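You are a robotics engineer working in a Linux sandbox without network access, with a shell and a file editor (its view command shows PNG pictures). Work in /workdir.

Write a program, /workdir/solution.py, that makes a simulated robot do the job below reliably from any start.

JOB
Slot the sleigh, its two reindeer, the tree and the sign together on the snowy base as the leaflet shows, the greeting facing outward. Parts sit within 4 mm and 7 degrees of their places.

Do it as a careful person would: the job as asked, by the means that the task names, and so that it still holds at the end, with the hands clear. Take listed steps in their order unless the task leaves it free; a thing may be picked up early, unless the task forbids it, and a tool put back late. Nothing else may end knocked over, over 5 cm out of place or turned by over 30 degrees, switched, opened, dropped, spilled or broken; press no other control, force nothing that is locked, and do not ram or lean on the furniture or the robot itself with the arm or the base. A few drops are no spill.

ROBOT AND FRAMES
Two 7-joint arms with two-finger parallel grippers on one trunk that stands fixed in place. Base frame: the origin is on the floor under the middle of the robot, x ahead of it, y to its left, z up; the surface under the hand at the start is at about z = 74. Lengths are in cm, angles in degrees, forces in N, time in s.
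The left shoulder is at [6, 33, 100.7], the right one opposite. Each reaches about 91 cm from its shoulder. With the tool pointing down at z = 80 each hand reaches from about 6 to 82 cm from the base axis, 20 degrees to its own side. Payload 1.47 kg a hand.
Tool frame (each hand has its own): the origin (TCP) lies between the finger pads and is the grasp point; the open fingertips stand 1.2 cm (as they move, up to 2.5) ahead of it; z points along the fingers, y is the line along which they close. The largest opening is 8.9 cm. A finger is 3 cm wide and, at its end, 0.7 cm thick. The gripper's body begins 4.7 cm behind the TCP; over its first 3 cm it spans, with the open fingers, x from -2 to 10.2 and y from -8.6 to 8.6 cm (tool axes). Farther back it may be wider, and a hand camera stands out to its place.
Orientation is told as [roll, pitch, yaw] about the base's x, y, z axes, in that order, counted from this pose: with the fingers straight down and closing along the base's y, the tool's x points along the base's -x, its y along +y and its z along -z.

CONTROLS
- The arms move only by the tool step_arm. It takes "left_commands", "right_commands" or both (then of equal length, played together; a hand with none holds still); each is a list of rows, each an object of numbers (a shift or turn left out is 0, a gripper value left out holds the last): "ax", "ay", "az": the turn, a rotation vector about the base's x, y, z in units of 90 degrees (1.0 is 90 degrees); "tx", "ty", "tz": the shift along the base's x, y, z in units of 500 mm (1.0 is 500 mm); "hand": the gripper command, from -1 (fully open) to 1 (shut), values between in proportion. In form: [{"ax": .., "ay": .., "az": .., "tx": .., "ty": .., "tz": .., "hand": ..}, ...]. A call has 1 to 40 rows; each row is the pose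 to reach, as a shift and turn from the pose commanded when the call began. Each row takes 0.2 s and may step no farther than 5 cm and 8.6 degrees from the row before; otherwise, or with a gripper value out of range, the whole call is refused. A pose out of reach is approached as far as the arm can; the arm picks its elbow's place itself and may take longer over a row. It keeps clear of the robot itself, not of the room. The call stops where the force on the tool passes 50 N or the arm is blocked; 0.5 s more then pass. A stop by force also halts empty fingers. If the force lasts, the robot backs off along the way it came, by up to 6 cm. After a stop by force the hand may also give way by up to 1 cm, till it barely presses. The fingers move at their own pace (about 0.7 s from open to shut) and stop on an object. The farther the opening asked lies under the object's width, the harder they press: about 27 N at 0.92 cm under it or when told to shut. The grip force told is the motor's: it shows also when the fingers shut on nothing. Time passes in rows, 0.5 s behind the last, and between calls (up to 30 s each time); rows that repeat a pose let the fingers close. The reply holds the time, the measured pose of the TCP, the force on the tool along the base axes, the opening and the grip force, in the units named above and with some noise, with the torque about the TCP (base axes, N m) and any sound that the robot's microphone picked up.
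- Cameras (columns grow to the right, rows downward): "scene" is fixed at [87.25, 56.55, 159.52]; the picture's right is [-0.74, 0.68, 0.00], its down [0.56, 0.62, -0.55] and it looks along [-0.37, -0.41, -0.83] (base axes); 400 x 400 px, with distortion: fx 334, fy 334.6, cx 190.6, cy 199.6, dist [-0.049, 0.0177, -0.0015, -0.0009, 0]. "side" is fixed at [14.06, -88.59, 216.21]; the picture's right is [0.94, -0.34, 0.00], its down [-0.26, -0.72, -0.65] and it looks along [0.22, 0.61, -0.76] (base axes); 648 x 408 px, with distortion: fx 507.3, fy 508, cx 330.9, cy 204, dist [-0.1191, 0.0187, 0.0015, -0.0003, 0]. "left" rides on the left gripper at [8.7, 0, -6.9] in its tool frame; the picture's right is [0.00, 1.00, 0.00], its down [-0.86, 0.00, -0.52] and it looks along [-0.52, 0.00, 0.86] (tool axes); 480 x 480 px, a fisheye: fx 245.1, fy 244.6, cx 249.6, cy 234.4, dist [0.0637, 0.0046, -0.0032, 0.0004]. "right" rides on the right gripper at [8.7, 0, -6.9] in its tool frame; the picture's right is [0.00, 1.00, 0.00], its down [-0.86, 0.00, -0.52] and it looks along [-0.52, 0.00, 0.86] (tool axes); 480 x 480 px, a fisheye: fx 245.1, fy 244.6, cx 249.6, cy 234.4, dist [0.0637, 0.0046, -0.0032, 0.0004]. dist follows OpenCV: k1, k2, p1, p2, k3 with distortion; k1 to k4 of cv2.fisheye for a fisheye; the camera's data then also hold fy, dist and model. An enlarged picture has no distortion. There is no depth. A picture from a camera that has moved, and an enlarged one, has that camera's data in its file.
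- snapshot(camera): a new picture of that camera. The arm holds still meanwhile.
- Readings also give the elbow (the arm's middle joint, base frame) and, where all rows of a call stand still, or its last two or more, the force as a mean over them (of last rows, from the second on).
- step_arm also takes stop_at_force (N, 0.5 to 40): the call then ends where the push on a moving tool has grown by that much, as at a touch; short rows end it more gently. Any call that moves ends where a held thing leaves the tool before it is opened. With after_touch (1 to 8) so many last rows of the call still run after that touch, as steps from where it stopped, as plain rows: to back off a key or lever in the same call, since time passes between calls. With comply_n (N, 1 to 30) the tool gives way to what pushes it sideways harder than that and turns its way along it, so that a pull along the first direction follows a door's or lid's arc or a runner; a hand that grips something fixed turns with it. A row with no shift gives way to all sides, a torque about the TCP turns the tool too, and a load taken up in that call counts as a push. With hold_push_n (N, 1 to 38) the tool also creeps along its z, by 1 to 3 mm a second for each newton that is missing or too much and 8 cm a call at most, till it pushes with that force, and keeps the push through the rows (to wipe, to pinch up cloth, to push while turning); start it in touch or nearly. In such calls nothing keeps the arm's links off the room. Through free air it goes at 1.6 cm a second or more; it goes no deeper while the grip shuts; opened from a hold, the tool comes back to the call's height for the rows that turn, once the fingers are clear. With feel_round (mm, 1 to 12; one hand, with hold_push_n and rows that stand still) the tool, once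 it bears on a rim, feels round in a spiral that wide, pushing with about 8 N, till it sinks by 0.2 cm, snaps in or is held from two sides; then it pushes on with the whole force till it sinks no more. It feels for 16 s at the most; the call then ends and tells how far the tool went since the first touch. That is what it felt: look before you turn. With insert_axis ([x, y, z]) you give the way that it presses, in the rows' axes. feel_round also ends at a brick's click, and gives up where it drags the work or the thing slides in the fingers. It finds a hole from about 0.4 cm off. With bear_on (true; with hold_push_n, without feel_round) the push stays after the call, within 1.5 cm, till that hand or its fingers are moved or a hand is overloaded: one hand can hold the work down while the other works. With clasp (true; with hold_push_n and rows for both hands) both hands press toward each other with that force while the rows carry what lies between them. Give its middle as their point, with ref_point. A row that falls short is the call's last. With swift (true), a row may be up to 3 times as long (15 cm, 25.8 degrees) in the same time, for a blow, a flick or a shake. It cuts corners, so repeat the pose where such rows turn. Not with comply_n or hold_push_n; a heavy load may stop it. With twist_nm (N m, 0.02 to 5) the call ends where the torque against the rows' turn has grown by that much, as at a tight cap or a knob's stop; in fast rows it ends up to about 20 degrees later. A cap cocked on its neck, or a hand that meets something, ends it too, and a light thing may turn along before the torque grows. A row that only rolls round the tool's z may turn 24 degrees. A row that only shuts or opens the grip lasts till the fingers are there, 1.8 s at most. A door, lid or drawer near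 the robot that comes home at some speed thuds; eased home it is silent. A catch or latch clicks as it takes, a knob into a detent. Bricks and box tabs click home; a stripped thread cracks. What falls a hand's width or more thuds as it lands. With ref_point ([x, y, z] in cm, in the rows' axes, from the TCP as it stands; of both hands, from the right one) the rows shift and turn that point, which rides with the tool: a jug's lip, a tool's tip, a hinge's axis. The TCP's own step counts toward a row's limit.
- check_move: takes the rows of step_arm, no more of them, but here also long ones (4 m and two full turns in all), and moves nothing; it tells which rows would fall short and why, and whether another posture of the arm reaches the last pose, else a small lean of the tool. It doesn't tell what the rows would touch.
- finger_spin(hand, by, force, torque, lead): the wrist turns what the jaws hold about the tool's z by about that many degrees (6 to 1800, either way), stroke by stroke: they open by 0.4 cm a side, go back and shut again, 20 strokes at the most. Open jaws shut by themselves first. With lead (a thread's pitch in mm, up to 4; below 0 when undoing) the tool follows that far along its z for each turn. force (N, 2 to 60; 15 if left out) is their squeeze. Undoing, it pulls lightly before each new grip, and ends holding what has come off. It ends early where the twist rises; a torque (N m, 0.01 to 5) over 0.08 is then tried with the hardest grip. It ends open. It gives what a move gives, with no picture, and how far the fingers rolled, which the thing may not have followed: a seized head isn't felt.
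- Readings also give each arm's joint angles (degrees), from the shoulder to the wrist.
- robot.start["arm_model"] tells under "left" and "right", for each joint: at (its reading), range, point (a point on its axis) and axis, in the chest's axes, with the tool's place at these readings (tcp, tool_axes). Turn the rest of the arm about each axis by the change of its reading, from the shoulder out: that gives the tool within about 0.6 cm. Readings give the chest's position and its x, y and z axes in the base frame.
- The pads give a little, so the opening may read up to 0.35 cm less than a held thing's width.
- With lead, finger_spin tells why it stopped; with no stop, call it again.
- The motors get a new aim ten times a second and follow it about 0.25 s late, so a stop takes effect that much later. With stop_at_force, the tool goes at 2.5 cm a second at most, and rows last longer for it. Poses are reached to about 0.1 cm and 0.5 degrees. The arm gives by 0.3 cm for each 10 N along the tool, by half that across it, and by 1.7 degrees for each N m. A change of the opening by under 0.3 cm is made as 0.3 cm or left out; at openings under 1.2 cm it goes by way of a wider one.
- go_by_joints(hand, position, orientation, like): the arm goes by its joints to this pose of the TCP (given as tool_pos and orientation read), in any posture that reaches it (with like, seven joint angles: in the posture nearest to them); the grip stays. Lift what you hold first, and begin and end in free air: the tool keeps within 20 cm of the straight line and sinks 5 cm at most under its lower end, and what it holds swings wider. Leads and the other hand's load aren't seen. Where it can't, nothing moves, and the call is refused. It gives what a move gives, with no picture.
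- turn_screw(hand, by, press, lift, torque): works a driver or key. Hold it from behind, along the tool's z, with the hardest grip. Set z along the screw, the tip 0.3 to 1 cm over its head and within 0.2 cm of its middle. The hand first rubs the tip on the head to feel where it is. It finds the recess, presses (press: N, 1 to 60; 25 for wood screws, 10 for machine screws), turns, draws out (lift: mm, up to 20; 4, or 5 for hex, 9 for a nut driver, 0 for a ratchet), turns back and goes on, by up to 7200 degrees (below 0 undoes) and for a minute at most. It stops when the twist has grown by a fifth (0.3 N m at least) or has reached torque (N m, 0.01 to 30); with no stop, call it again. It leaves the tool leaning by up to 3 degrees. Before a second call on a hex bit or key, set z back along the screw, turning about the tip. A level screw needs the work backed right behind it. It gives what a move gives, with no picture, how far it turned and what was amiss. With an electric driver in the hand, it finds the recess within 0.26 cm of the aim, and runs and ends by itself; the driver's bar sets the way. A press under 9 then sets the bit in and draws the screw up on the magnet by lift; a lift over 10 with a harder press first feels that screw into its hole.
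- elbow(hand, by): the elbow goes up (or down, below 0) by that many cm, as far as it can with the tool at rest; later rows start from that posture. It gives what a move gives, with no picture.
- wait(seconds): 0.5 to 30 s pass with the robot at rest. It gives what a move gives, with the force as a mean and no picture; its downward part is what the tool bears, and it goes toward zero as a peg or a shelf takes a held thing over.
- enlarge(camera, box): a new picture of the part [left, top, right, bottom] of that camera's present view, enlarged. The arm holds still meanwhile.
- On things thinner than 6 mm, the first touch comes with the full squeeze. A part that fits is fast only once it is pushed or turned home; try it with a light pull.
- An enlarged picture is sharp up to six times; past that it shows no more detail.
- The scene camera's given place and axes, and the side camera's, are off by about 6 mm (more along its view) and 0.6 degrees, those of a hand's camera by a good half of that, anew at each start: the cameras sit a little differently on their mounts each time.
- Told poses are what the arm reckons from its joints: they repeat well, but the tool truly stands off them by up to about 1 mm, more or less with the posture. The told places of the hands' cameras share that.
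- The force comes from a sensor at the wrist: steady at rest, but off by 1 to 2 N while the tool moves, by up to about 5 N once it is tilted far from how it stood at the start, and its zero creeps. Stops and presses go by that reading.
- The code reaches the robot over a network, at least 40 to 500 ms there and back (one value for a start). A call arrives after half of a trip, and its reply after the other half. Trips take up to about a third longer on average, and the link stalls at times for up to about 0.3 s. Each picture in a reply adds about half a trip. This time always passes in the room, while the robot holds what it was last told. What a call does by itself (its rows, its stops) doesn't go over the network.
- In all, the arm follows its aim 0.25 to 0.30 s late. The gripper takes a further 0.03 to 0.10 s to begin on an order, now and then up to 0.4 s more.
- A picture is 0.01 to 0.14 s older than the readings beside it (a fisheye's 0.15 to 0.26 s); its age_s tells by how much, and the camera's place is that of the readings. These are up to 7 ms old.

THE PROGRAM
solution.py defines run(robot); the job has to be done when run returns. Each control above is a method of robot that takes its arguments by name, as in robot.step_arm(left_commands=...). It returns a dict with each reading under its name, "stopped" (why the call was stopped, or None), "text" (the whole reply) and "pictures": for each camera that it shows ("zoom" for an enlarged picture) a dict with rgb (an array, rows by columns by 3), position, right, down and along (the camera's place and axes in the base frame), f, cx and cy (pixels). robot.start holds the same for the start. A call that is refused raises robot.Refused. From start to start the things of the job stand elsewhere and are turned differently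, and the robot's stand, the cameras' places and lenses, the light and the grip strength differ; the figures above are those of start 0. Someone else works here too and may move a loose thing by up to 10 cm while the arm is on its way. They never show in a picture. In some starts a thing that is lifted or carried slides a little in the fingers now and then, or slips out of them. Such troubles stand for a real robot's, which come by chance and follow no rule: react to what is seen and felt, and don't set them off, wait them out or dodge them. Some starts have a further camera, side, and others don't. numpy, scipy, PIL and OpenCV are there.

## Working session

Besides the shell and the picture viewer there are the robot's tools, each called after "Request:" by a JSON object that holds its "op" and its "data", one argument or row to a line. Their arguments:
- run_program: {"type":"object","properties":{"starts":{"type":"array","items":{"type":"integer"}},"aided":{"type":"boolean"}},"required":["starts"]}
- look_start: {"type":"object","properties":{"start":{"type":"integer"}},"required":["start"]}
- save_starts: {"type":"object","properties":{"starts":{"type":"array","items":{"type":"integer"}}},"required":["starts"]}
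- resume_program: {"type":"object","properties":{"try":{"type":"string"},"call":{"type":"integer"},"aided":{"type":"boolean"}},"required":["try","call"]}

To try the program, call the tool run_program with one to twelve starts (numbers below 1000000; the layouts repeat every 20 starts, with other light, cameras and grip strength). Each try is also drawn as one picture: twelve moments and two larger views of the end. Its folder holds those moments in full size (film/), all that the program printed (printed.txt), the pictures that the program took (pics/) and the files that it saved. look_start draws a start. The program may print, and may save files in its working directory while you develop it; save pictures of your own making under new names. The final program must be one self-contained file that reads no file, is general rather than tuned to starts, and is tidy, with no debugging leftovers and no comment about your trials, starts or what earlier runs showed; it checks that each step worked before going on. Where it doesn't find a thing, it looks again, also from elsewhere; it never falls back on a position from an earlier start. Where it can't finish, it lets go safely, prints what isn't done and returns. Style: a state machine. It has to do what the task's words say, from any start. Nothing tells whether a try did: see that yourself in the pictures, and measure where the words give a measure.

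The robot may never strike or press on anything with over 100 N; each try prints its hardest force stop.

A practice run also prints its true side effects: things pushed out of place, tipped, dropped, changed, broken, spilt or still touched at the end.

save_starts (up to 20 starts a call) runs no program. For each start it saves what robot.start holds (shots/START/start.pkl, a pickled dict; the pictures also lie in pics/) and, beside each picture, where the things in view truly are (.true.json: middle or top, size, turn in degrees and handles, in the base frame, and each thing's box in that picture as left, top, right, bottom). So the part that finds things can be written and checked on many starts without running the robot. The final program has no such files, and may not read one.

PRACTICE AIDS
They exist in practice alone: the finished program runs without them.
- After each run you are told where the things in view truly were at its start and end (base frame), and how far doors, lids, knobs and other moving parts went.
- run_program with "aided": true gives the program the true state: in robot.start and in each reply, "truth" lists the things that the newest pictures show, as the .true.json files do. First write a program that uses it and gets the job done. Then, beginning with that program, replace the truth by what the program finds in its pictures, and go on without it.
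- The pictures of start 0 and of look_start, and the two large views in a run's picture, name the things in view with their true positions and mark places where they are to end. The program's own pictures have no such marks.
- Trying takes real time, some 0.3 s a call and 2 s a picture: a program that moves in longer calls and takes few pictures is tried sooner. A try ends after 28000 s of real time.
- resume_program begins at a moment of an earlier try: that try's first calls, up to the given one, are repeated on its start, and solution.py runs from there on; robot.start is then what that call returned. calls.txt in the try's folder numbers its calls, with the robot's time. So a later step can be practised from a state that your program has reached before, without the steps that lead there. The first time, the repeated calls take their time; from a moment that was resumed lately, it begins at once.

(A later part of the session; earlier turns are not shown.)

```bash
cd /workdir && wc -l src/* && cat build.sh && diff old/src_v5b/d_plan.py src/d_plan.py
```

```text
   432 src/a_model.py
   478 src/b_vision.py
   351 src/c_arm.py
   452 src/d_plan.py
   274 src/e_find.py
   613 src/f_job.py
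  2600 total
#!/bin/bash
# ./build.sh: clean;  ./build.sh dev [extra.py ...]: with logging
cd /workdir
python - "$@" <<'Q'
import glob,sys
s='\n\n'.join(open(f).read().rstrip('\n')+'\n' for f in sorted(glob.glob('src/[a-z]_*.py')))
if len(sys.argv)>1:
    s+=open('dev/footer.py').read()
    for f in sys.argv[2:]: s+='\n'+open(f).read()
    s+='\n_wrap_all()\n'
open('solution.py','w').write(s); compile(s,'solution.py','exec')
Q
18,19c18,19
< def pinches(solid, xs, ys, angles):
<     """Grasps by the faces of a plate, with the fingertips at these places in its plane and turned by these angles.
---
> def pinches(solid, places):
>     """Grasps by the faces of a plate, with the fingertips at these places in its plane: x, y and an angle.
25c25
<     for x, y, angle in itertools.product(xs, ys, angles):
---
>     for x, y, angle in places:
34a35,43
> def places_round(solid, depth):
>     """Places for the fingertips all round a plate, at which they reach this far over its edge."""
>     for angle in range(0, 360, 15):
>         turn = flat(0, 0, 0, angle)
>         x, y, _ = apply(inv(turn), solid.rim).T
>         for along in .7 * np.arange(np.ceil(x.min() / .7), x.max() / .7):
>             yield *apply(turn, (along, y[abs(x - along) < 1.4].max() - depth, 0))[:2], angle
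> 
> 
77c86
<                      for merit, _, tip in pinches(solid, np.arange(-2.4, 2.5, .3), heights, [angle])])
---
>                      for merit, _, tip in pinches(solid, itertools.product(np.arange(-2.4, 2.5, .3), heights, [angle]))])
84d92
<     xs, ys = (np.arange(solid.lo[k], solid.hi[k], .7) for k in (0, 1))
86c94,95
<     found = [(min(merit, .6) + .6 - covered, PLY, tip) for merit, covered, tip in pinches(solid, xs, ys, range(0, 360, 20))]
---
>     found = [(min(merit, .6) + min(depth, 1) - .4 - covered, PLY, tip) for depth in (.45, .7, 1.1, 1.7, 2.4, 3.2)
>              for merit, covered, tip in pinches(solid, places_round(solid, depth))]
121,125c130
<             and min(headroom(rig, T, opening), headroom(rig, T, width)) >= lowest)
< 
< 
< def near(points, spot, radius):
<     return points[np.linalg.norm(points[:, :2] - spot[:2], axis=1) < radius]
---
>             and clearance(T, width + .2, points) > 0 and min(headroom(rig, T, opening), headroom(rig, T, width)) >= lowest)
281c286,287
<     sides = [flat(0, 0, 0, heading)[:3, 0] for heading in range(0, 360, 60)]
---
>     square = yaw_of((part.parent or part.rack).pose)
>     sides = [flat(0, 0, 0, square + heading)[:3, 0] for heading in range(0, 360, 45)]
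284,285c290,291
<     for arm, yaw, lean in itertools.product(rig.arms.values(), range(0, 360, 20), [0 * UP] + sides):
<         T = arm.leaned(tool_at(part.centre + 4 * UP, yaw + yaw_of(part.rack.pose), 18 * lean[:2]), 2)
---
>     for arm, yaw, lean in itertools.product(rig.arms.values(), range(0, 360, 18), [0 * UP] + sides):
>         T = arm.leaned(tool_at(part.centre + 4 * UP, square + yaw, 18 * lean[:2]), 2)
303,304c309
<     tree = cKDTree(np.vstack([others, [0, 0, 0]]))
<     gap, slope = min(tree.query(points)[0].min() - .05, .3), np.linalg.norm(part.pose[:2, :3] @ part.normal)
---
>     slope, solid = np.linalg.norm(part.pose[:2, :3] @ part.normal), part.contains(others)
306c311,312
<     for run in np.arange(.5, 14, .5):
---
>     for run in np.arange(.25, 14, .25):
>         solid = solid | part.contains(others - run * way) if run > .5 else part.contains(others - run * way)
309c315
<                 or tree.query(moved)[0].min() < gap or (rig.ground(moved) - moved[:, 2]).max() > step):
---
>                 or (rig.ground(moved) - moved[:, 2]).max() > step):
311c317
<     return run - .5
---
>     return run - .25
```

```bash
cd /workdir && cat src/d_plan.py
```

```text
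# ------------------------------------------------------------------ grasps

# grasp is the tool's pose in the part's frame; goal is None where the other hand has to take the part over.
Plan = collections.namedtuple('Plan', 'arm width grasp goal')
MOST_TILT = 50


def opening_for(width):
    return round(float(width) + 1, 1)


def as_table(found):
    """Grasps given as (merit, width, pose of the fingertips), as three arrays with the tool either way round."""
    rows = [(merit, width, tip @ flat(0, 0, -tip_lead(width), yaw)) for merit, width, tip in found for yaw in (0, 180)]
    return tuple(np.array(column) for column in zip(*rows))


def pinches(solid, places):
    """Grasps by the faces of a plate, with the fingertips at these places in its plane: x, y and an angle.

    Each comes as its merit, the share of the plate that the pads cover, and the pose of the fingertips.
    """
    pad = np.array(list(itertools.product(np.linspace(-1.4, 1.4, 15), [0], -np.linspace(.1, 3.7, 19))))
    whole = solid.covers(solid.grid(.2)[:, :2]).sum()
    for x, y, angle in places:
        tip = flat(x, y, 0, angle) @ UPRIGHT
        touching = apply(tip, pad)[:, :2]
        touching = touching[solid.covers(touching)]
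        if len(touching) >= 20:
            middle = touching.mean(0)
            radius = np.linalg.norm(touching - middle, axis=1).mean()
            yield radius * min(len(touching) / 80, 1) ** .5 - .1 * abs(middle[0]) - .05 * abs(x), len(touching) / whole, tip


def places_round(solid, depth):
    """Places for the fingertips all round a plate, at which they reach this far over its edge."""
    for angle in range(0, 360, 15):
        turn = flat(0, 0, 0, angle)
        x, y, _ = apply(inv(turn), solid.rim).T
        for along in .7 * np.arange(np.ceil(x.min() / .7), x.max() / .7):
            yield *apply(turn, (along, y[abs(x - along) < 1.4].max() - depth, 0))[:2], angle


def spans_across(solid):
    """Where pads hold a plate by its edges without turning it: merit, width, pose, and whether both edges are straight."""
    outline = np.vstack([np.linspace(a, b, int(np.linalg.norm(b - a) / .05) + 2)
                         for a, b in zip(solid.loops[0], np.roll(solid.loops[0], 1, 0))])
    inside = solid.grid(.1)[:, :2]
    middle = inside[solid.covers(inside)].mean(0)
    for angle in range(0, 180, 3):
        across = flat(*middle, 0, angle)
        x, y = ((outline - middle) @ across[:2, :2]).T
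        for place in .35 * np.arange(np.ceil(x.min() / .35), x.max() / .35):
            aside = abs(x - place)
            low, high = y[aside < 1.5].min(), y[aside < 1.5].max()
            one, two = (x[(aside < 1.15) & touching] - place for touching in (y < low + .05, y > high - .05))
            if not (len(one) and len(two) and 1.2 < high - low < 7.85):
                continue
            lever = min(one.max() - two.min(), two.max() - one.min())
            slope = max(y[aside < 1.9].max() - high, low - y[aside < 1.9].min()) / .4
            if lever > -.04 * (high - low) and slope < .3:
                off_middle = max(one.min(), two.min(), -one.max(), -two.max(), 0)
                merit = .35 * min(lever, 2) - 2 * slope - .3 * off_middle - .1 * abs(place) - .04 * (high - low - 2)
                straight = all(np.histogram(side, 4, (-.6, .6))[0].all() for side in (one, two))
                yield merit, high - low, across @ flat(place, (low + high) / 2), straight


def edge_grasps(solid):
    """Grasps across a plate by its edges, from either face; on straight edges also with a corner of the pads."""
    for merit, width, span, straight in spans_across(solid):
        for face, pitch, depth in itertools.product((0, 180), (0, -20, 20, -35, 35) if straight else (0,), (.2, .45)):
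            corner = flat(np.sign(pitch) * (PAD_WIDTH / 2 - .3), 0, -.3 * abs(np.tan(np.radians(pitch))))
            tip = span @ pose(turn=(0, face, 0)) @ flat(0, 0, depth) @ pose(turn=(0, pitch, 0)) @ corner
            yield merit + .6 * depth - .01 * abs(pitch), width, tip


@functools.lru_cache(maxsize=None)
def fitting_grasps(kind):
    """The grasps from above in which a part can be slotted in, as merits, widths and poses."""
    if kind == 'seat':
        return as_table([(1 + depth - .02 * abs(tilt), 5.6, pose((0, 0, -depth + .027 * abs(tilt)), (tilt, 0, 0))
                          @ flat(0, 0, 0, 90) @ DOWN) for depth in (.5, .2) for tilt in (0, -15, 15)])
    solid = Solid(OUTLINES[kind], 0, PLY, 'brown', 'burnt')
    heights = np.arange(max(1, solid.hi[1] - {'wall': 7.2, 'leg': 2.9}.get(kind, 3.8)), solid.hi[1], .1)
    return as_table([(merit - .015 * abs(angle), PLY, UPRIGHT @ tip) for angle in (0, -15, 15, -28, 28)
                     for merit, _, tip in pinches(solid, itertools.product(np.arange(-2.4, 2.5, .3), heights, [angle]))])


@functools.lru_cache(maxsize=None)
def fetching_grasps(kind):
    """All the grasps in which a part that lies anyhow can be picked up, as merits, widths and poses."""
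    solid = Solid(OUTLINES[kind], -PLY / 2, PLY / 2, 'brown', 'burnt')
    frame = np.eye(4) if kind == 'seat' else UPRIGHT
    found = [(min(merit, .6) + min(depth, 1) - .4 - covered, PLY, tip) for depth in (.45, .7, 1.1, 1.7, 2.4, 3.2)
             for merit, covered, tip in pinches(solid, places_round(solid, depth))]
    return as_table([(merit, width, frame @ tip) for merit, width, tip in [*found, *edge_grasps(solid)]])


# ------------------------------------------------------------------ planning


def clearance(T, width, points):
    """The least distance from the gripper, at pose T, to these points; the pads may come nearest."""
    middles, halves = hand_extents(round(float(width), 1))
    points = apply(inv(T), points)
    points = points[(abs(points - [3, 0, -10]) < [9, 9.5, 13.5]).all(1)]
    if not len(points):
        return 10.
    gaps = (abs(points[:, None] - middles) - halves).max(2).min(0)
    gaps[2:] -= .1
    return gaps.min()


def headroom(rig, T, width):
    """The least height of the gripper over the table, the base and the racks."""
    points = apply(T, hand_points(round(float(width), 1)))
    points = points[points[:, 2] < TABLE_Z + 3]
    return (points[:, 2] - rig.ground(points, .15)).min() if len(points) else 1.


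def way_out(T):
    """The most upward direction in which the pads slide off what lies between them."""
    return unit(UP - T[2, 1] * T[:3, 1])


def has_room(rig, T, width, points, margin=.19):
    """Whether the open hand comes down to T past these points and can close to this width there."""
    opening, lowest = opening_for(width), margin - .07 if width == PLY else -.08
    return (all(clearance(shifted(T, way_out(T) * back), opening, points) >= margin for back in (0, .8, 2, 4, 7))
            and clearance(T, width + .2, points) > 0 and min(headroom(rig, T, opening), headroom(rig, T, width)) >= lowest)


def can_place(rig, part, width, grasp, goal, margin=.19):
    T = rig.base.pose @ goal @ grasp
    return has_room(rig, T, width, near(rig.obstacles(part), T[:3, 3], 16), margin)


def placing_strain(rig, arm, part, grasps, goal):
    hovers = raised(rig.base.pose @ goal @ grasps, part.travel + 1)
    return arm.strain(hovers) + np.minimum(2 * np.maximum(1.2 - arm.slack(hovers), 0), 2)


def picking_strain(arm, part, grasps):
    """A cost for picking the part up in each of these grasps: infinite where the arm cannot, high where it has missed."""
    picks = part.pose @ grasps
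    able = (tilt_of(picks) < MOST_TILT) & ((arm.slack(picks) > .5) | part.shelved)
    costs = (arm.strain(raised(picks, 1)) + np.maximum(tilt_of(picks) - 30, 0) / 50
             + arm.rig.overhang(picks, part.far_end) / 2)
    for missed in part.missed:
        alike = (abs(grasps[:, :3, 1] @ missed[:3, 1]) > .95) & (grasps[:, :3, 2] @ missed[:3, 2] > .9)
        costs += alike * np.maximum(.6 - .2 * np.linalg.norm((grasps - missed)[:, :3, 3], axis=1), 0)
    return np.where(able, costs, np.inf)


def best_first(worths, least):
    """The (key, index, worth) of all entries over the least worth in this dict of arrays, from the best down."""
    entries = [(key, k, worth[k]) for key, worth in worths.items() for k in np.flatnonzero(worth > least)]
    return sorted(entries, key=lambda entry: -entry[2])


def plan_direct(rig, part):
    """The best plan in which one hand picks the part up and slots it in, or None."""
    merits, widths, grasps = fitting_grasps(part.name)
    points, worths = near(rig.obstacles(), part.centre, 24), {}
    for arm in [rig.arms[part.rack.side]] if part.shelved else rig.arms.values():
        for which, goal in enumerate(part.goals):
            rolling = abs(arm.roll_at(part.pose @ grasps) - arm.roll_at(rig.base.pose @ goal @ grasps)) / 2000
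            worths[arm, which] = (merits - rolling - picking_strain(arm, part, grasps)
                                  - placing_strain(rig, arm, part, grasps, goal))
    for (arm, which), k, _ in best_first(worths, -30):
        goal = part.goals[which]
        if has_room(rig, part.pose @ grasps[k], widths[k], points) and can_place(rig, part, widths[k], grasps[k], goal):
            return Plan(arm, widths[k], grasps[k], goal)
    return None


def hands_clear(one, one_width, two, two_width, margin=.4):
    """Whether two hands, at these poses, keep apart while they open and close on these widths."""
    return all(clearance(T, opening_for(width), apply(other, hand_points(round(float(gap), 1)))) > margin
               for T, width, other, other_width in ((one, one_width, two, two_width), (two, two_width, one, one_width))
               for gap in (other_width, opening_for(other_width)))


def meeting_place(rig, giver, part, held, grasp):
    """The cost and the pose of the part at which two hands, in these grasps, best meet in the air."""
    down = unit(held[:3, 2] + grasp[:3, 2] + .001 * grasp[:3, 0])
    left = unit(grasp[:3, 2] - held[:3, 2]) * giver.sign
    level = np.eye(4)
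    level[:3, :3] = [np.cross(down, left), left, -down]
    level[:3, :3] = Rotation.from_matrix(level[:3, :3]).as_matrix()
    level = level @ pose(-part.middle)
    points = np.vstack([part.rim, apply(held, hand_points(FULL_OPENING)), apply(grasp, hand_points(FULL_OPENING))])
    between = (rig.base.pose[1, 3] + rig.racks[giver.side].pose[1, 3]) / 2
    top, options, costs = max(rig.obstacles(part)[:, 2].max(), TABLE_Z + 8), [], []
    for roll, pitch, yaw in itertools.product((0, -20, 20), (0, -25, 25), (0, -25, 25, -50, 50)):
        T = flat(0, 0, 0, yaw) @ pose(turn=(roll, pitch, 0)) @ level
        height = top + 3 - apply(T, points)[:, 2].min()
        for x, y in itertools.product((42, 50), (0, 8, 16, 24)):
            options.append(flat(x, between - giver.sign * y, height) @ T)
            costs.append((abs(roll) + abs(pitch) + abs(yaw) + y) / 150)
    options, costs = np.array(options), np.array(costs)
    for arm, T in ((giver, options @ held), (giver.other, options @ grasp)):
        costs += arm.strain(T) + np.maximum(6 - arm.slack(T), 0) / 2 + np.maximum(tilt_of(T) - 65, 0) / 25
    return costs.min(), options[costs.argmin()]


def plan_meeting(rig, giver, part, held, width):
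    """How the other hand takes over a part in this grasp: the worth, its plan and the part's pose; or None."""
    taker, best, tried = giver.other, None, 0
    merits, widths, grasps = (column[::1 + 2 * (len(column) // 1200)] for column in fitting_grasps(part.name))
    worths = {which: merits - placing_strain(rig, taker, part, grasps, goal) for which, goal in enumerate(part.goals)}
    for which, k, worth in best_first(worths, -8):
        if tried == 12 or (best is not None and worth < best[0] + .2):
            break
        plan = Plan(taker, widths[k], grasps[k], part.goals[which])
        if (hands_clear(held, width, plan.grasp, plan.width) and can_place(rig, part, *plan[1:])
                and clearance(plan.grasp, opening_for(plan.width), part.surface) > .19):
            cost, T = meeting_place(rig, giver, part, held, plan.grasp)
            tried += 1
            if cost < 4 and (best is None or worth - cost > best[0]):
                best = (worth - cost, plan, T)
    return best


def ways_to_fetch(rig, part, least=-3, most=None):
    """The worths and plans, all unlike and from the best down, by which a hand can pick the part up anyhow."""
    merits, widths, grasps = fetching_grasps(part.name)
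    points, found = near(rig.obstacles(), part.centre, 24), []
    worths = {arm: merits - picking_strain(arm, part, grasps) for arm in rig.arms.values()}
    for arm, k, worth in best_first(worths, least)[:most]:
        if any(arm is plan.arm and abs(grasps[k] - plan.grasp)[:3].max() < .45 for plan in found):
            continue
        if has_room(rig, part.pose @ grasps[k], widths[k], points):
            found.append(Plan(arm, widths[k], grasps[k], None))
            yield worth, found[-1]


def plan_relay(rig, part):
    """The best plan to pick the part up anyhow, if possible so that the other hand can take it over; or None."""
    if part.name == 'seat' and part.pose[2, 2] > 0:
        part.local = part.local @ OVER
    options = []
    for worth, plan in itertools.islice(ways_to_fetch(rig, part), 24):
        if sum(total > 1.5 * worth for total, _ in options) > 1:
            break
        meeting = plan_meeting(rig, plan.arm, part, plan.grasp, plan.width)
        options.append((1.5 * worth + (-5 if meeting is None else meeting[0]), plan))
    return max(options, key=lambda option: option[0])[1] if options else None


def roominess(rig, arm, part, spots):
    """How much room the part has round each of these spots of the table, and how easily the arm reaches it there."""
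    taken = np.vstack([apply(body.pose, body.rim[::2]) for body in rig.scene if body is not part])
    gaps = cKDTree(taken[:, :2]).query(spots[:, :2])[0]
    slack = arm.slack(np.array([tool_at((x, y, TABLE_Z + 4), 0) for x, y, _ in spots]))
    awkward = np.maximum(abs(slack - 22) - 16, 0) + np.maximum(rig.edge + 14 - spots[:, 0], 0) / 2
    return np.minimum(gaps, 11) * (rig.ground(spots) == TABLE_Z) - awkward - abs(slack - 22) / 50


def free_spot(rig, arm):
    """The point of the table, between the racks, where the arm best lays down what it holds."""
    ys = [rack.pose[1, 3] for rack in rig.racks.values()]
    spots = np.array(list(itertools.product(np.arange(rig.edge + 9, 62, 2), np.arange(min(ys), max(ys), 2), [TABLE_Z])))
    return spots[roominess(rig, arm, arm.held, spots).argmax()]


# ------------------------------------------------------------------ towing a part into the open


def resting(rig, part, T):
    """The pose in which a part that lies about flat at T rests on what is under it."""
    points, normal = apply(T, part.surface), T[:3, :3] @ part.normal
    under = points[(points - apply(T, part.middle)) @ normal * normal[2] < 0]
    rows = np.c_[under[:, :2] - under[:, :2].mean(0), np.ones(len(under))]
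    plane = linprog([0, 0, 1], -rows, -rig.ground(under, -.15), bounds=(None, None)).x
    if abs(normal[2]) < .8 or plane is None:
        return T
    turn = np.degrees(np.cross(normal * np.sign(normal[2]), unit(np.r_[-plane[:2], 1])))
    return pose(np.r_[under[:, :2].mean(0), plane[2]], turn) @ pose(-under.mean(0)) @ T


def towing_poses(rig, part):
    """The costs, arms and poses, from the best down, at which the shut fingertips bear on the part alone."""
    points, others = apply(part.pose, part.surface), near(rig.obstacles(part), part.centre, 24)
    face, options = apply(part.pose, Stencil(part).face), []
    square = yaw_of((part.parent or part.rack).pose)
    sides = [flat(0, 0, 0, square + heading)[:3, 0] for heading in range(0, 360, 45)]
    off_middle = np.linalg.norm(face - face.mean(0), axis=1)
    spots = {off_middle.argmin()} | {(face @ side - .4 * off_middle).argmax() for side in sides}
    for arm, yaw, lean in itertools.product(rig.arms.values(), range(0, 360, 18), [0 * UP] + sides):
        T = arm.leaned(tool_at(part.centre + 4 * UP, square + yaw, 18 * lean[:2]), 2)
        tips = apply(T, hand_points(0))
        for k in spots:
            hold = shifted(T, face[k] - tips[tips[:, 2] < tips[:, 2].min() + .1].mean(0))
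            cost = arm.strain(hold) + tilt_of(hold) / 15 + off_middle[k] / 5 + rig.overhang(hold, part.far_end)
            options.append((cost, arm, hold))
    for cost, arm, T in sorted(options, key=lambda option: option[0]):
        if cost > 5:
            return
        while clearance(T, 0, points) < -.01:
            T = raised(T, .1)
        if has_room(rig, T, 0, others, .3) and headroom(rig, T, 0) > .1:
            yield cost, arm, T


def free_run(rig, part, T, way):
    """How far the shut fingers, from T, can tow the part this way before either meets something."""
    others, points = near(rig.obstacles(part), part.centre, 40), apply(part.pose, part.surface[::2])
    slope, solid = np.linalg.norm(part.pose[:2, :3] @ part.normal), part.contains(others)
    step = max((rig.ground(points) - points[:, 2]).max(), 0) + .15 + min(slope, .45)
    for run in np.arange(.25, 14, .25):
        solid = solid | part.contains(others - run * way) if run > .5 else part.contains(others - run * way)
        hand, moved = shifted(T, run * way), points + run * way
        if (clearance(hand, 0, others) < .3 or headroom(rig, hand, 0) < .1 or moved[:, 0].max() > max(rig.far, part.far_end)
                or (rig.ground(moved) - moved[:, 2]).max() > step):
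            break
    return run - .25


def prospects(rig, part, T):
    """How well the part could be picked up if it came to rest about at T."""
    parent, local = part.parent, part.local
    part.attach(None, resting(rig, part, T))
    worths = [worth + 1.5 for worth, _ in itertools.islice(ways_to_fetch(rig, part, -1.5, 120), 3)]
    room_there = max(roominess(rig, arm, part, part.centre[None])[0] for arm in rig.arms.values())
    part.attach(parent, local)
    return sum(worths) + room_there / 3


def plan_tow(rig, part):
    """The arm, its starting pose and its shift, by which the part is best towed to where it can be taken; or None."""
    holds, options = [], []
    for hold in towing_poses(rig, part):
        if all(abs(hold[2] - other[2])[:3].max() > .6 for other in holds):
            holds.append(hold)
        if len(holds) == 4:
            break
    ys = [rack.pose[1, 3] for rack in rig.racks.values()]
    for heading in range(0, 360, 15) if holds else ():
        way = flat(0, 0, 0, heading + yaw_of(part.rack.pose))[:3, 0]
        run, cost, arm, T = max(((free_run(rig, part, hold[2], way), *hold) for hold in holds),
                                key=lambda tow: tow[0] - 2 * tow[1])
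        for length in {min(run, length) for length in (3, 6, 9, 13) if run > 1.5}:
            x, y, _ = part.centre + length * way
            if x > rig.edge + 7 and (min(ys) < y < max(ys) or abs(y) < abs(part.centre[1]) + 1):
                worth = prospects(rig, part, shifted(part.pose, length * way)) - length / 10 - cost / 2
                options.append((worth, arm, T, length * way))
    return max(options, key=lambda option: option[0])[1:] if options else None


# ------------------------------------------------------------------ making room round a part


def access(rig, part, without=()):
    """2 if a hand can pick the part up once these others are gone, 1 if it can only tow it, else 0."""
    places = {other: other.local for other in without}
    for other in without:
        other.local = None
    level = 2 if next(ways_to_fetch(rig, part), None) else int(plan_tow(rig, part) is not None)
    for other in without:
        other.local = places[other]
    return level


def stack_on(rig, bottom):
    """A part together with all that is slotted onto it."""
    above = [part for part in rig.group(rig.base)[1:] if bottom in part.mates and part.is_slotted(rig.base)]
    return frozenset([bottom]).union(*(stack_on(rig, part) for part in above))


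def in_the_way(rig, part):
    """The fewest parts, from the top down, whose removal lets a hand get at this one better; or an empty list."""
    tree, before = cKDTree(apply(part.pose, part.rim)[:, :2]), access(rig, part)
    gaps = {other: tree.query(apply(other.pose, other.rim)[:, :2])[0].min() for other in rig.parts
            if other is not part and other.local is not None}
    stacks = {stack_on(rig, one) | stack_on(rig, two) for one in gaps for two in gaps if max(gaps[one], gaps[two]) < 5}
    for stack in sorted(stacks, key=lambda stack: (len(stack), sum(map(gaps.get, stack))))[:30 * (before < 2)]:
        stack = sorted(stack, key=rig.parts.index, reverse=True)
        if len(stack) < 5 and access(rig, part, stack) > before and access(rig, stack[0]) == 2:
            return stack
    return []


# ------------------------------------------------------------------ sliding things into reach


def overreach(slab_pose, places):
    """By how much the farthest of these points of a slab, each given with its arm, is out of easy reach."""
    return max(2 - min(arm.slack(tool_at(apply(slab_pose, point), 0)) for arm, point in places), 0)


def between(start, end, count):
    """Flat poses from start to end, evenly spaced."""
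    shift, turn = difference(end, start)
    return [pose(start[:3, 3] + a * shift, (0, 0, yaw_of(start) + a * turn[2])) for a in np.linspace(0, 1, count)]


def room(rig, slab, T):
    """The gaps from the base or a rack, at pose T, to the other two, to loose parts and to the table's near edge."""
    corners = oblong(0, 0, *slab.size[:2])
    rim = np.vstack([np.linspace(a, b, 40) for a, b in zip(corners, np.roll(corners, 1, 0))])
    rim = apply(T, np.c_[rim, np.zeros(len(rim))])
    pairs = [(other.pose, other.size, rim) for other in rig.slabs if other is not slab]
    pairs += [(T, slab.size, apply(part.pose, part.rim)) for part in rig.group(None)[1:] if part.local is not None]
    gaps = [(abs(apply(inv(P), points)[:, :2]) - np.array(size[:2]) / 2).max(1).min() for P, size, points in pairs]
    return np.r_[gaps, rim[:, 0].min() - rig.edge]


def way_is_free(rig, slab, target):
    least = np.minimum(room(rig, slab, slab.pose) - .1, 2)
    return all((room(rig, slab, T) >= least).all() for T in between(slab.pose, target, 9)[::-1])


def base_target(rig, places):
    """The nearest pose to which the base can slide so that these places are within easy reach."""
    start, options = rig.base.pose, []
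    for x, y, yaw in itertools.product(np.arange(-18, 3, 1.5), np.arange(-12, 13, 1.5), range(-28, 29, 7)):
        T = flat(x, y) @ start @ flat(0, 0, 0, yaw)
        options.append((8 * overreach(flat(.8, 0) @ T, places) + np.hypot(x, y) + .35 * abs(yaw), T))
    return next(T for _, T in sorted(options, key=lambda option: option[0]) if way_is_free(rig, rig.base, T))


def handle_width(slab):
    return PLY if slab.name == 'base' else 2 * RAIL_SPAN


def handles(rig, slab):
    """Grasps to slide a rack by its rails or the base by a part, as (that body, tool in the slab's frame)."""
    if slab is not rig.base:
        return [(slab, flat(x, y, tip_lead(2 * RAIL_SPAN) + .15, yaw) @ DOWN)
                for x, y, yaw in itertools.product(np.arange(-6, 6.1, .5), RACK_ROWS[slab.side], (0, 180))]
    firm = [part for part in rig.group(slab)[1:] if part.name != 'seat' and part.misfit(slab)[1] < 1]
    return [(part, part.local @ grasp) for part in firm
            for merit, _, grasp in zip(*fitting_grasps(part.name)) if merit > .5 and tilt_of(grasp) < 1]


def plan_slide(rig, slab, target):
    """The arm, the body and the grasp, low and near the middle, by which to slide the base or a rack to the target."""
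    found, worths, opening = handles(rig, slab), {}, opening_for(handle_width(slab))
    grasps = np.array([grasp for _, grasp in found]).reshape(-1, 4, 4)
    levers = np.linalg.norm(grasps[:, :3, 3] @ slab.pose[:3, :3].T * [.3, 1, 1.5], axis=1)
    for arm in rig.arms.values():
        ends = np.array([slab.pose @ grasps, target @ grasps])
        costs = levers + (5 * arm.strain(ends) + 4 * np.maximum(2 - arm.slack(ends), 0) - arm.slack(ends) / 20).sum(0)
        worths[arm] = np.where((np.ptp(arm.roll_at(ends), axis=0) < 150) & (arm.slack(ends[0]) > 0), -costs, -np.inf)
    points = near(rig.obstacles(), slab.pose[:3, 3], 35)
    for arm, k, _ in best_first(worths, -np.inf):
        T = slab.pose @ grasps[k]
        if (all(clearance(raised(T, up), opening, points) >= .25 for up in (0, .8, 2, 4, 7))
                and headroom(rig, T, opening) > .1):
            return (arm, *found[k])
    raise Trouble('no room to take hold of the ' + slab.name)
```

```bash
cd /workdir && sed -n 1,432p src/a_model.py | sed -n 95,432p
```

```text
}
SHADE = {name: k for k, name in enumerate(COLOURS)}
GRAIN = 0.02


def loop(text):
    return np.array([point.split(',') for point in text.split()], float)


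def mirrored(text):
    """A symmetric outline from its right half, which starts and ends on the axis."""
    half = loop(text)
    return np.vstack([half, half[-2:0:-1] * [-1, 1]])


def oblong(x, y, length, width):
    return np.array([[-1, -1], [1, -1], [1, 1], [-1, 1]]) * [length / 2, width / 2] + [x, y]


class Solid:
    """An outline with holes, drawn out from lo to hi along the third axis of its frame."""

    def __init__(self, loops, lo, hi, face, side, frame=np.eye(4), spacing=0.15):
        self.loops, self.frame = loops, frame
        self.face, self.side = SHADE[face], SHADE[side]
        self.lo, self.hi = np.r_[loops[0].min(0), lo], np.r_[loops[0].max(0), hi]
        self.mask = None
        if len(loops) > 1 or len(loops[0]) > 4:
            columns, rows = np.ceil((self.hi - self.lo)[:2] / GRAIN).astype(int) + 1
            self.mask = np.zeros((rows, columns), np.uint8)
            cv2.fillPoly(self.mask, [np.rint((c - self.lo[:2]) / GRAIN).astype(np.int32) for c in loops], 1)
        points, tangents = [], []
        for corners in loops:
            for a, b in zip(corners, np.roll(corners, -1, 0)):
                length = np.linalg.norm(b - a)
                count = max(1, round(length / (spacing if length < 10 else .4)))
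                points += [a + (b - a) * (k + .5) / count for k in range(count)]
                tangents += [(b - a) / length] * count
        self.rim = apply(frame, np.vstack([np.c_[points, np.full(len(points), z)] for z in (lo, hi)]))
        self.tangents = np.tile(np.c_[tangents, np.zeros(len(points))] @ frame[:3, :3].T, (2, 1))

    def grid(self, spacing, margin=0.):
        """Evenly spaced points on and round the outline's plane."""
        xs, ys = (np.arange(self.lo[k] - margin + spacing / 2, self.hi[k] + margin, spacing) for k in (0, 1))
        return np.array(list(itertools.product(xs, ys, [0.])))

    def covers(self, xy):
        cell = np.rint((xy - self.lo[:2]) / GRAIN).astype(int)
        rows, columns = self.mask.shape
        within = (cell >= 0).all(-1) & (cell < [columns, rows]).all(-1)
        return within & (self.mask[cell[..., 1].clip(0, rows - 1), cell[..., 0].clip(0, columns - 1)] > 0)


def block(xs, ys, zs, face, side=None):
    outline = oblong(np.mean(xs), np.mean(ys), abs(xs[1] - xs[0]), abs(ys[1] - ys[0]))
    return Solid([outline], min(zs), max(zs), face, side or face, spacing=0.4)


class Body:
    """A rigid thing. Its pose is kept relative to its parent, so it moves along with that."""

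    def __init__(self, name, solids, traced=None):
        self.name, self.solids = name, solids
        self.parent, self.local = None, None
        traced = solids[:traced]
        self.rim = np.vstack([solid.rim for solid in traced])
        self.tangents = np.vstack([solid.tangents for solid in traced])

    @property
    def pose(self):
        return self.local if self.parent is None else self.parent.pose @ self.local

    @property
    def far_end(self):
        return apply(self.pose, self.rim)[:, 0].max()

    @property
    def lighting(self):
        """How bright the faces and the sides are, against their listed colours."""
        return 1, 1

    def contains(self, points):
        """Which of these points lie within it."""
        local, inside = apply(inv(self.pose @ self.solids[0].frame), points), np.zeros(len(points), bool)
        for solid in self.solids:
            within = np.flatnonzero((local[:, 2] > solid.lo[2]) & (local[:, 2] < solid.hi[2]))
            within = within[((local[within] > solid.lo) & (local[within] < solid.hi)).all(1)]
            inside[within] |= True if solid.mask is None else solid.covers(local[within, :2])
        return inside

    def attach(self, parent, local=None):
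        world = self.pose if local is None else None
        self.parent = parent
        self.local = local if local is not None else (world if parent is None else inv(parent.pose) @ world)


class Slab(Body):
    """The base or a rack, which stands loose on the table. Its frame lies in its top."""

    def __init__(self, name, solids, size, traced=None):
        super().__init__(name, solids, traced)
        self.size, self.drawn = size, 0.
        self.lows, self.highs = np.array([solid.lo for solid in solids]), np.array([solid.hi for solid in solids])

    def heights(self, points, margin=0.):
        """The height of its top under each point or within the margin of it, or else that of the table."""
        local = apply(inv(self.pose), points)[:, None, :2]
        over = ((local > self.lows[:, :2] - margin) & (local < self.highs[:, :2] + margin)).all(2)
        return np.where(over, self.pose[2, 3] + self.highs[:, 2], TABLE_Z).max(1)


# ------------------------------------------------------------------ the kit

PLY = 0.3
TABLE_Z = 74.0
BASE_SIZE = (38.0, 14.0, 1.6)
RACK_SIZE = (19.94, 25.94, 1.3)
RAIL_LENGTH, RAIL_HEIGHT, RAIL_GAP, RAIL_SPAN = 19.45, 0.8, 0.16, 0.76
SLOTS = ([oblong(x, y, 1.85, .325) for x in (-6.7, 1.3) for y in (-2.5, 2.5)]
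         + [oblong(-15.2, 1.4, 1.85, .325), oblong(-2.2, -5.7, 4.45, .325)]
         + [oblong(x, y, .325, 3.05) for x, y in ((10.7, -3), (13.9, -3), (12.1, 3.2), (15.3, 3.2))])
RACK_ROWS = {'left': (-11, -6.6, -2.2, 2.2, 6.6, 11), 'right': (-2.2, 2.2, 6.6, 11)}

OUTLINES = {
    'wall': [
        loop('-8.24,9.6 -8.23,9.05 -7.96,8.61 -7.7,8.43 -7.03,8.25 -6.48,5.87 -5.97,4.55 -5.42,3.82 -4.45,3.14 '
             '-4.82,2.59 -5.24,2.13 -6.21,1.53 -6.72,1.51 -6.91,1.79 -7.15,1.89 -7.56,1.77 -7.75,1.4 -7.66,1.08 '
             '-7.35,.9 -4.9,.9 -4.9,.2 -4.75,0 -3.25,0 -3.1,.2 -3.1,.9 3.1,.9 3.1,.2 3.25,0 4.75,0 4.9,.2 4.9,.9 '
             '6.62,.9 7.99,1.12 8.66,1.41 9.25,1.94 9.57,2.86 9.47,3.53 9.13,3.98 8.59,4.21 8.13,4.21 7.7,3.95 '
             '7.36,3.25 7.55,2.87 7.98,2.86 8.17,3.1 8.33,3.63 8.67,3.54 8.9,3.24 8.94,2.88 8.76,2.38 8.48,2.07 '
             '7.9,1.75 7.22,1.59 6.36,1.56 5.62,2.22 5.03,3.05 5.6,3.45 6.13,3.94 6.65,4.96 7.02,6.15 7.12,6.79 '
             '6.96,7.22 6.56,7.55 6.14,7.6 5.36,7.34 5.23,6.98 5.23,5.52 4.91,5.52 4.91,6.91 4.78,7.18 4.33,6.93 '
             '3.52,6.21 3.09,6.05 2.58,6 2.44,5.78 2.44,4.02 2.12,4.02 2.12,5.78 1.98,6 -1.42,6 -1.56,5.78 '
             '-1.56,4.02 -1.88,4.02 -1.88,5.78 -2.02,6 -2.5,6.06 -3.16,6.43 -3.89,7.78 -4.15,8.1 -4.44,8.27 '
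             '-4.56,8.09 -4.56,6.31 -4.88,6.31 -4.88,8.06 -5,8.28 -5,8.49 -5.45,8.82 -6.17,9.92 -6.7,10.25 '
             '-7.32,10.29 -7.9,10.05'),
        loop('-2.98,2.98 -2.76,2.19 -3.82,1.52 -5.16,1.52 -4.45,2.24 -3.89,2.98'),
        loop('-.39,2.51 -.39,2.16 -.69,1.53 -2.89,1.53 -1.88,2.45 -1.35,2.8 -.75,2.8'),
        loop('.97,2.51 1.33,2.8 1.93,2.8 2.46,2.45 3.46,1.53 1.27,1.53 .97,2.16'),
        loop('3.57,2.98 4.44,2.98 5.02,2.2 5.56,1.53 4.34,1.53 3.34,2.19'),
        loop('-.24,3 .82,3 .54,2.44 .76,1.53 -.2,1.53 .04,2.44'),
        loop('-7.03,9.5 -6.35,9.01 -5.98,8.3 -5.74,7.14 -5.73,5.87 -6.07,7.55 -6.56,8.87'),
        loop('.3,5.32 .51,4.9 .98,4.84 .65,4.52 .72,4.03 .3,4.24 -.13,4.03 -.06,4.52 -.39,4.84 .08,4.9')],
    'bearer': [
        mirrored('0,0 2.2,0 2.34,.22 2.34,1 2.66,1 2.66,.22 2.8,0 3.3,0 3.3,1.9 .7,1.9 .7,2.13 .53,2.3 0,2.3')],
    'seat': [oblong(0, 0, 5.6, 4.6), oblong(-2, 0, .35, 1.45), oblong(2, 0, .35, 1.45)],
    'backrest': [
        mirrored('0,0 2.2,0 2.34,.22 2.34,1.8 2.66,1.8 2.66,.22 2.8,0 3.3,0 3.3,3.8 3,4.17 2.65,4.48 2.25,4.66 '
                 '1.4,4.77 .92,4.93 .54,5.16 0,5.6'),
        mirrored('0,2.9 .45,2.63 .33,3.14 .73,3.49 .2,3.53 0,4.02')],
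    'dashboard': [
        mirrored('0,0 2.2,0 2.34,.22 2.34,1.8 2.66,1.8 2.66,.22 2.8,0 3.3,0 3.3,3.1 2.5,3.5 1.6,3.8 .8,3.92 0,3.95'),
        mirrored('0,2.18 .3,2.3 .42,2.6 .3,2.9 0,3.02')],
    'leg': [
        mirrored('0,0 1.35,0 1.5,.22 1.5,.97 1.43,1.5 1.4,2.3 1.53,3.75 1.52,4.37 1.4,5 1.28,5.28 1.05,5.56 '
                 '.65,5.7 .32,5.7 .16,5.48 .16,4.7 0,4.7'),
        mirrored('0,1 .78,1 .58,2.7 0,3.35')],
    'body': [
        loop('4.6,4.26 4.4,4.44 3.49,4.79 3,5.19 2.68,5.19 2.56,5 2.56,4.42 2.24,4.42 2.24,5 2.1,5.2 1.8,5.2 '
             '1.64,4.96 1.48,4.48 1.48,4.18 1.59,3.89 1.16,3.02 .69,2.43 -3.12,2.43 -3.46,2.36 -4,2.79 -4.22,3.22 '
             '-4.44,3.27 -4.64,2.64 -4.44,2.14 -3.87,1.64 -3.85,.63 -3.67,.3 -3.43,.12 -2.87,.02 -2.74,.24 -2.74,1 '
             '-2.42,1 -2.42,.23 -2.26,0 .34,0 .5,.24 .5,1 .82,1 .82,.24 .98,0 1.55,0 1.91,.21 2.13,.55 2.18,.95 '
             '2.17,1.69 2.61,2.67 2.84,3.38 4.29,3.59 4.6,3.85')],
    'antlers': [
        mirrored('0,.8 .16,.8 .16,.23 .28,0 .83,0 .85,.87 1.6,1.03 1.71,1.2 1.57,1.43 .9,1.45 1.38,1.88 1.9,2.51 '
                 '2.35,2.57 2.6,2.71 2.9,3.23 2.85,3.48 2.63,3.5 2.37,3.08 2.13,2.96 2.31,3.74 2.25,4.45 2.08,4.52 '
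                 '1.93,4.4 1.8,3.52 1.36,2.76 1.21,3.38 .94,3.83 .77,4.01 .56,3.95 .52,3.76 .8,3.12 .9,2.33 '
                 '.14,1.74 0,1.74')],
    'short tree': [
        mirrored('0,0 .75,0 .9,.2 .9,1.8 3.3,1.8 1.8,4.1 2.68,4.1 1.3,6.5 1.97,6.5 .9,8.5 .3,8.5 .17,8.28 '
                 '.17,4.7 0,4.7')],
    'tall tree': [
        mirrored('0,3.8 .17,3.8 .17,.22 .3,0 .88,0 .88,.9 3.3,.9 1.8,3.2 2.68,3.2 1.3,5.6 1.97,5.6 .8,7.8 1.2,7.8 '
                 '.53,10 .28,10 .17,9.8 .17,9.3 0,9.3')],
    'star': [mirrored('0,1.42 .16,1.42 .16,.85 .29,.65 .3,.47 1.18,0 .97,1.34 1.9,2.28 .6,2.47 0,3.62')],
    'sign': [mirrored('0,0 2.05,0 2.2,.2 2.2,.9 4.1,.9 4.38,1.02 4.5,1.3 4.5,2.5 4.38,2.8 4.1,2.9 0,2.9')],
}
FINISH = {'antlers': ('tan', 'amber'), 'sign': ('tan', 'amber'), 'star': ('yellow', 'burnt'),
          'short tree': ('green', 'burnt'), 'tall tree': ('green', 'burnt')}
ONE_WAY = ('wall', 'body', 'sign')

# How far above its place a part first meets its mates, and how far the joint then slides.
JOINTS = {'wall': (.9, .9), 'bearer': (3, 1), 'seat': (1.2, .4), 'backrest': (3.9, 1.8), 'dashboard': (3.5, 1.8),
          'leg': (.9, .9), 'body': (2, 1), 'antlers': (1.6, .8), 'short tree': (.9, .9), 'tall tree': (7.6, 3.8),
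          'star': (2.1, .8), 'sign': (.9, .9)}

# In the leaflet's order: kind, rack, place in the rack, place on the base, and the steps that it builds on.
LEAFLET = [
    ('wall', 'left', flat(-.5, 6.6), flat(-2.7, 2.5, -.9), ()),
    ('wall', 'left', flat(-.5, 11), flat(-2.7, -2.5, -.9), ()),
    ('bearer', 'left', flat(-5, -11), flat(-4.42, 0, 2.12, 90), (0, 1)),
    ('bearer', 'left', flat(5, -11), flat(-.42, 0, 2.12, 90), (0, 1)),
    ('seat', 'right', flat(0, -9.3, .95), flat(-2.42, 0, 4.17), (2, 3)),
    ('backrest', 'left', flat(-5, -2.2), flat(-7.42, 0, 3.66, 90), (0, 1)),
    ('dashboard', 'left', flat(5, -2.2), flat(2.37, 0, 2.98, 90), (0, 1)),
    ('leg', 'right', flat(-7, -2.2), flat(10.7, -3, -.9, 90), ()),
    ('leg', 'right', flat(0, -2.2), flat(13.9, -3, -.9, 90), ()),
    ('leg', 'right', flat(7, -2.2), flat(12.1, 3.2, -.9, 90), ()),
    ('leg', 'right', flat(7, 2.2), flat(15.3, 3.2, -.9, 90), ()),
    ('body', 'right', flat(-3.65, 6.6), flat(13.26, -3, 2.8), (7, 8)),
    ('body', 'right', flat(3.85, 11), flat(14.66, 3.2, 2.8), (9, 10)),
    ('antlers', 'right', flat(-3, 2.2), flat(15.66, -3, 6.42, 90), (11,)),
    ('antlers', 'right', flat(-6, 11), flat(17.06, 3.2, 6.42, 90), (12,)),
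    ('short tree', 'left', flat(-5, 2.2), flat(-15.2, 1.4, -.9), ()),
    ('tall tree', 'left', flat(5, 2.2), flat(-15.2, 1.4, 0, 90), (15,)),
    ('star', 'left', flat(6.8, -6.6), flat(-15.2, 1.4, 7.88), (16,)),
    ('sign', 'left', flat(-4, -6.6), flat(-2.2, -5.7, -.9), ()),
]


class Part(Body):
    """A plywood part. Its x runs along it and its z upward; all but the seat stand on edge."""

    def __init__(self, kind, rack, home, goal, mates):
        face, side = FINISH.get(kind, ('brown', 'burnt'))
        frame = np.eye(4) if kind == 'seat' else UPRIGHT
        self.plate = plate = Solid(OUTLINES[kind], -PLY / 2, PLY / 2, face, side, frame)
        super().__init__(kind, [plate])
        inside = plate.grid(.4)
        inside = inside[plate.covers(inside[:, :2])]
        self.surface = np.vstack([self.rim] + [apply(frame, inside + [0, 0, z]) for z in (-PLY / 2, PLY / 2)])
        self.normal = frame[:3, 2]
        self.rack, self.home, self.goal, self.mates = rack, home, goal, mates
        self.travel, self.depth = JOINTS[kind]
        self.attach(rack, home)
        self.middle = (self.rim.min(0) + self.rim.max(0)) / 2
        self.top = np.array([0, 0, self.rim[:, 2].max()])
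        self.shelved, self.last_pose, self.missed = True, None, []

    @property
    def centre(self):
        return apply(self.pose, self.middle)

    @property
    def goals(self):
        """The poses on the base that are right for this part."""
        return [self.goal] if self.name in ONE_WAY else [self.goal, self.goal @ flat(0, 0, 0, 180)]

    def misfit(self, base):
        """The shift of its middle and the angle by which it stands off its place."""
        errors = [inv(base.pose @ goal) @ self.pose for goal in self.goals]
        error = min(errors, key=lambda T: np.linalg.norm(turn_of(T)))
        return apply(error, self.middle) - self.middle, np.linalg.norm(turn_of(error))

    def is_home(self, base):
        """Whether it stands well within the tolerances; a reindeer, which can tip onto its nose, is held to less."""
        shift, angle = self.misfit(base)
        return np.linalg.norm(shift) < {'body': .17, 'antlers': .25}.get(self.name, .32) and angle < 5.8

    def is_slotted(self, base):
        """Whether it stands in its slots, be it askew or not pushed home."""
        shift, angle = self.misfit(base)
        return abs(shift[:2]).max() < .8 and shift[2] < self.depth and angle < 15

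    def lose(self):
        if self.local is not None:
            self.last_pose = self.pose
        self.parent, self.local, self.shelved = None, None, False

    @property
    def lighting(self):
        upward = abs(self.pose[2, :3] @ self.normal)
        return 1 + .75 * upward, 1 - .4 * upward


def make_base():
    length, width, height = BASE_SIZE
    top = Solid([oblong(0, 0, length, width)] + SLOTS, -.9, 0, 'snow', 'burnt')
    bottom = block((-length / 2, length / 2), (-width / 2, width / 2), (-height, -.9), 'burnt')
    base = Slab('base', [top, bottom], BASE_SIZE, 1)
    upper = base.rim[:, 2] == 0
    base.rim, base.tangents = base.rim[upper], base.tangents[upper]
    return base


def make_rack(side):
    length, width, height = RACK_SIZE
    solids = [block((-length / 2, length / 2), (-width / 2, width / 2), (-height, 0), 'rack', 'shade')]
    along = (-RAIL_LENGTH / 2, RAIL_LENGTH / 2)
    for row, sign in itertools.product(RACK_ROWS[side], (-1, 1)):
        solids.append(block(along, (row + sign * RAIL_GAP, row + sign * RAIL_SPAN), (0, RAIL_HEIGHT), 'rail', 'shade'))
    if side == 'right':
        solids += [block((x - .3, x + .3), (-10.8, -7.8), (0, RAIL_HEIGHT), 'rail', 'shade') for x in (-1.7, 1.7)]
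    rack = Slab(side + ' rack', solids, RACK_SIZE)
    rack.side = side
    return rack


# ------------------------------------------------------------------ the hand

CAMERA_MOUNT = np.array([[0, -.8559, -.5171, 8.68], [1, 0, 0, 0], [0, -.5171, .8559, -6.99], [0, 0, 0, 1]])
PAD_WIDTH, PAD_THICKNESS, PAD_LENGTH = 3.1, 0.72, 3.9


def tip_lead(width):
    """How far the fingertips stand ahead of the TCP at this opening."""
    return np.sqrt(32.5 - (width / 2 - .75) ** 2) - 3.15


def hand_boxes(width):
    """The gripper as boxes (x range, y range, z range) in the tool frame; the pads come first."""
    tip, half = tip_lead(width), width / 2
    boxes = [((-PAD_WIDTH / 2, PAD_WIDTH / 2), (half, half + PAD_THICKNESS), (tip - PAD_LENGTH, tip)),
             ((-.85, .85), (half + .7, half + 1.35), (tip - PAD_LENGTH, tip - .8)),
             ((-1.35, 1.35), (min(half, 1) + .2, half + 1.8), (-4.7, tip - PAD_LENGTH)),
             ((-1, 1), (half + 1.8, half + 3.2), (-4.7, tip - 4.8)),
             ((-.7, .7), (half + 3.2, min(half + 5, 8.6)), (-8, tip - 5.8))]
    boxes = [(xs, (sign * ys[0], sign * ys[1]), zs) for xs, ys, zs in boxes for sign in (-1, 1)]
    return boxes + [((-2.2, 2.9), (-5.2, 5.2), (-8, -4.7)), ((-5, 3.6), (-5.2, 5.2), (-22, -8)),
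                    ((7.4, 11), (-1.4, 1.4), (-10.2, -6.6))]


@functools.lru_cache(maxsize=None)
def hand_extents(width):
    """The middles and the half sizes of the gripper's boxes."""
    boxes = np.array(hand_boxes(width))
    return boxes.mean(2), np.ptp(boxes, axis=2) / 2


@functools.lru_cache(maxsize=None)
def hand_points(width):
    """Points along all edges of the gripper's boxes."""
    points = []
    for box in hand_boxes(width):
        for a, b in itertools.combinations(np.array(list(itertools.product(*box))), 2):
            if (a != b).sum() == 1:
                points.append(np.linspace(a, b, int(abs(b - a).max() / .8) + 2))
    return np.unique(np.vstack(points), axis=0)


HOUSING = np.array([corner for box in hand_boxes(0)[-3:] for corner in itertools.product(*box)])


@functools.lru_cache(maxsize=None)
def hand_solids(width):
    return [block(*box, 'pad' if k < 2 else 'unknown') for k, box in enumerate(hand_boxes(width)[:-1])]
```

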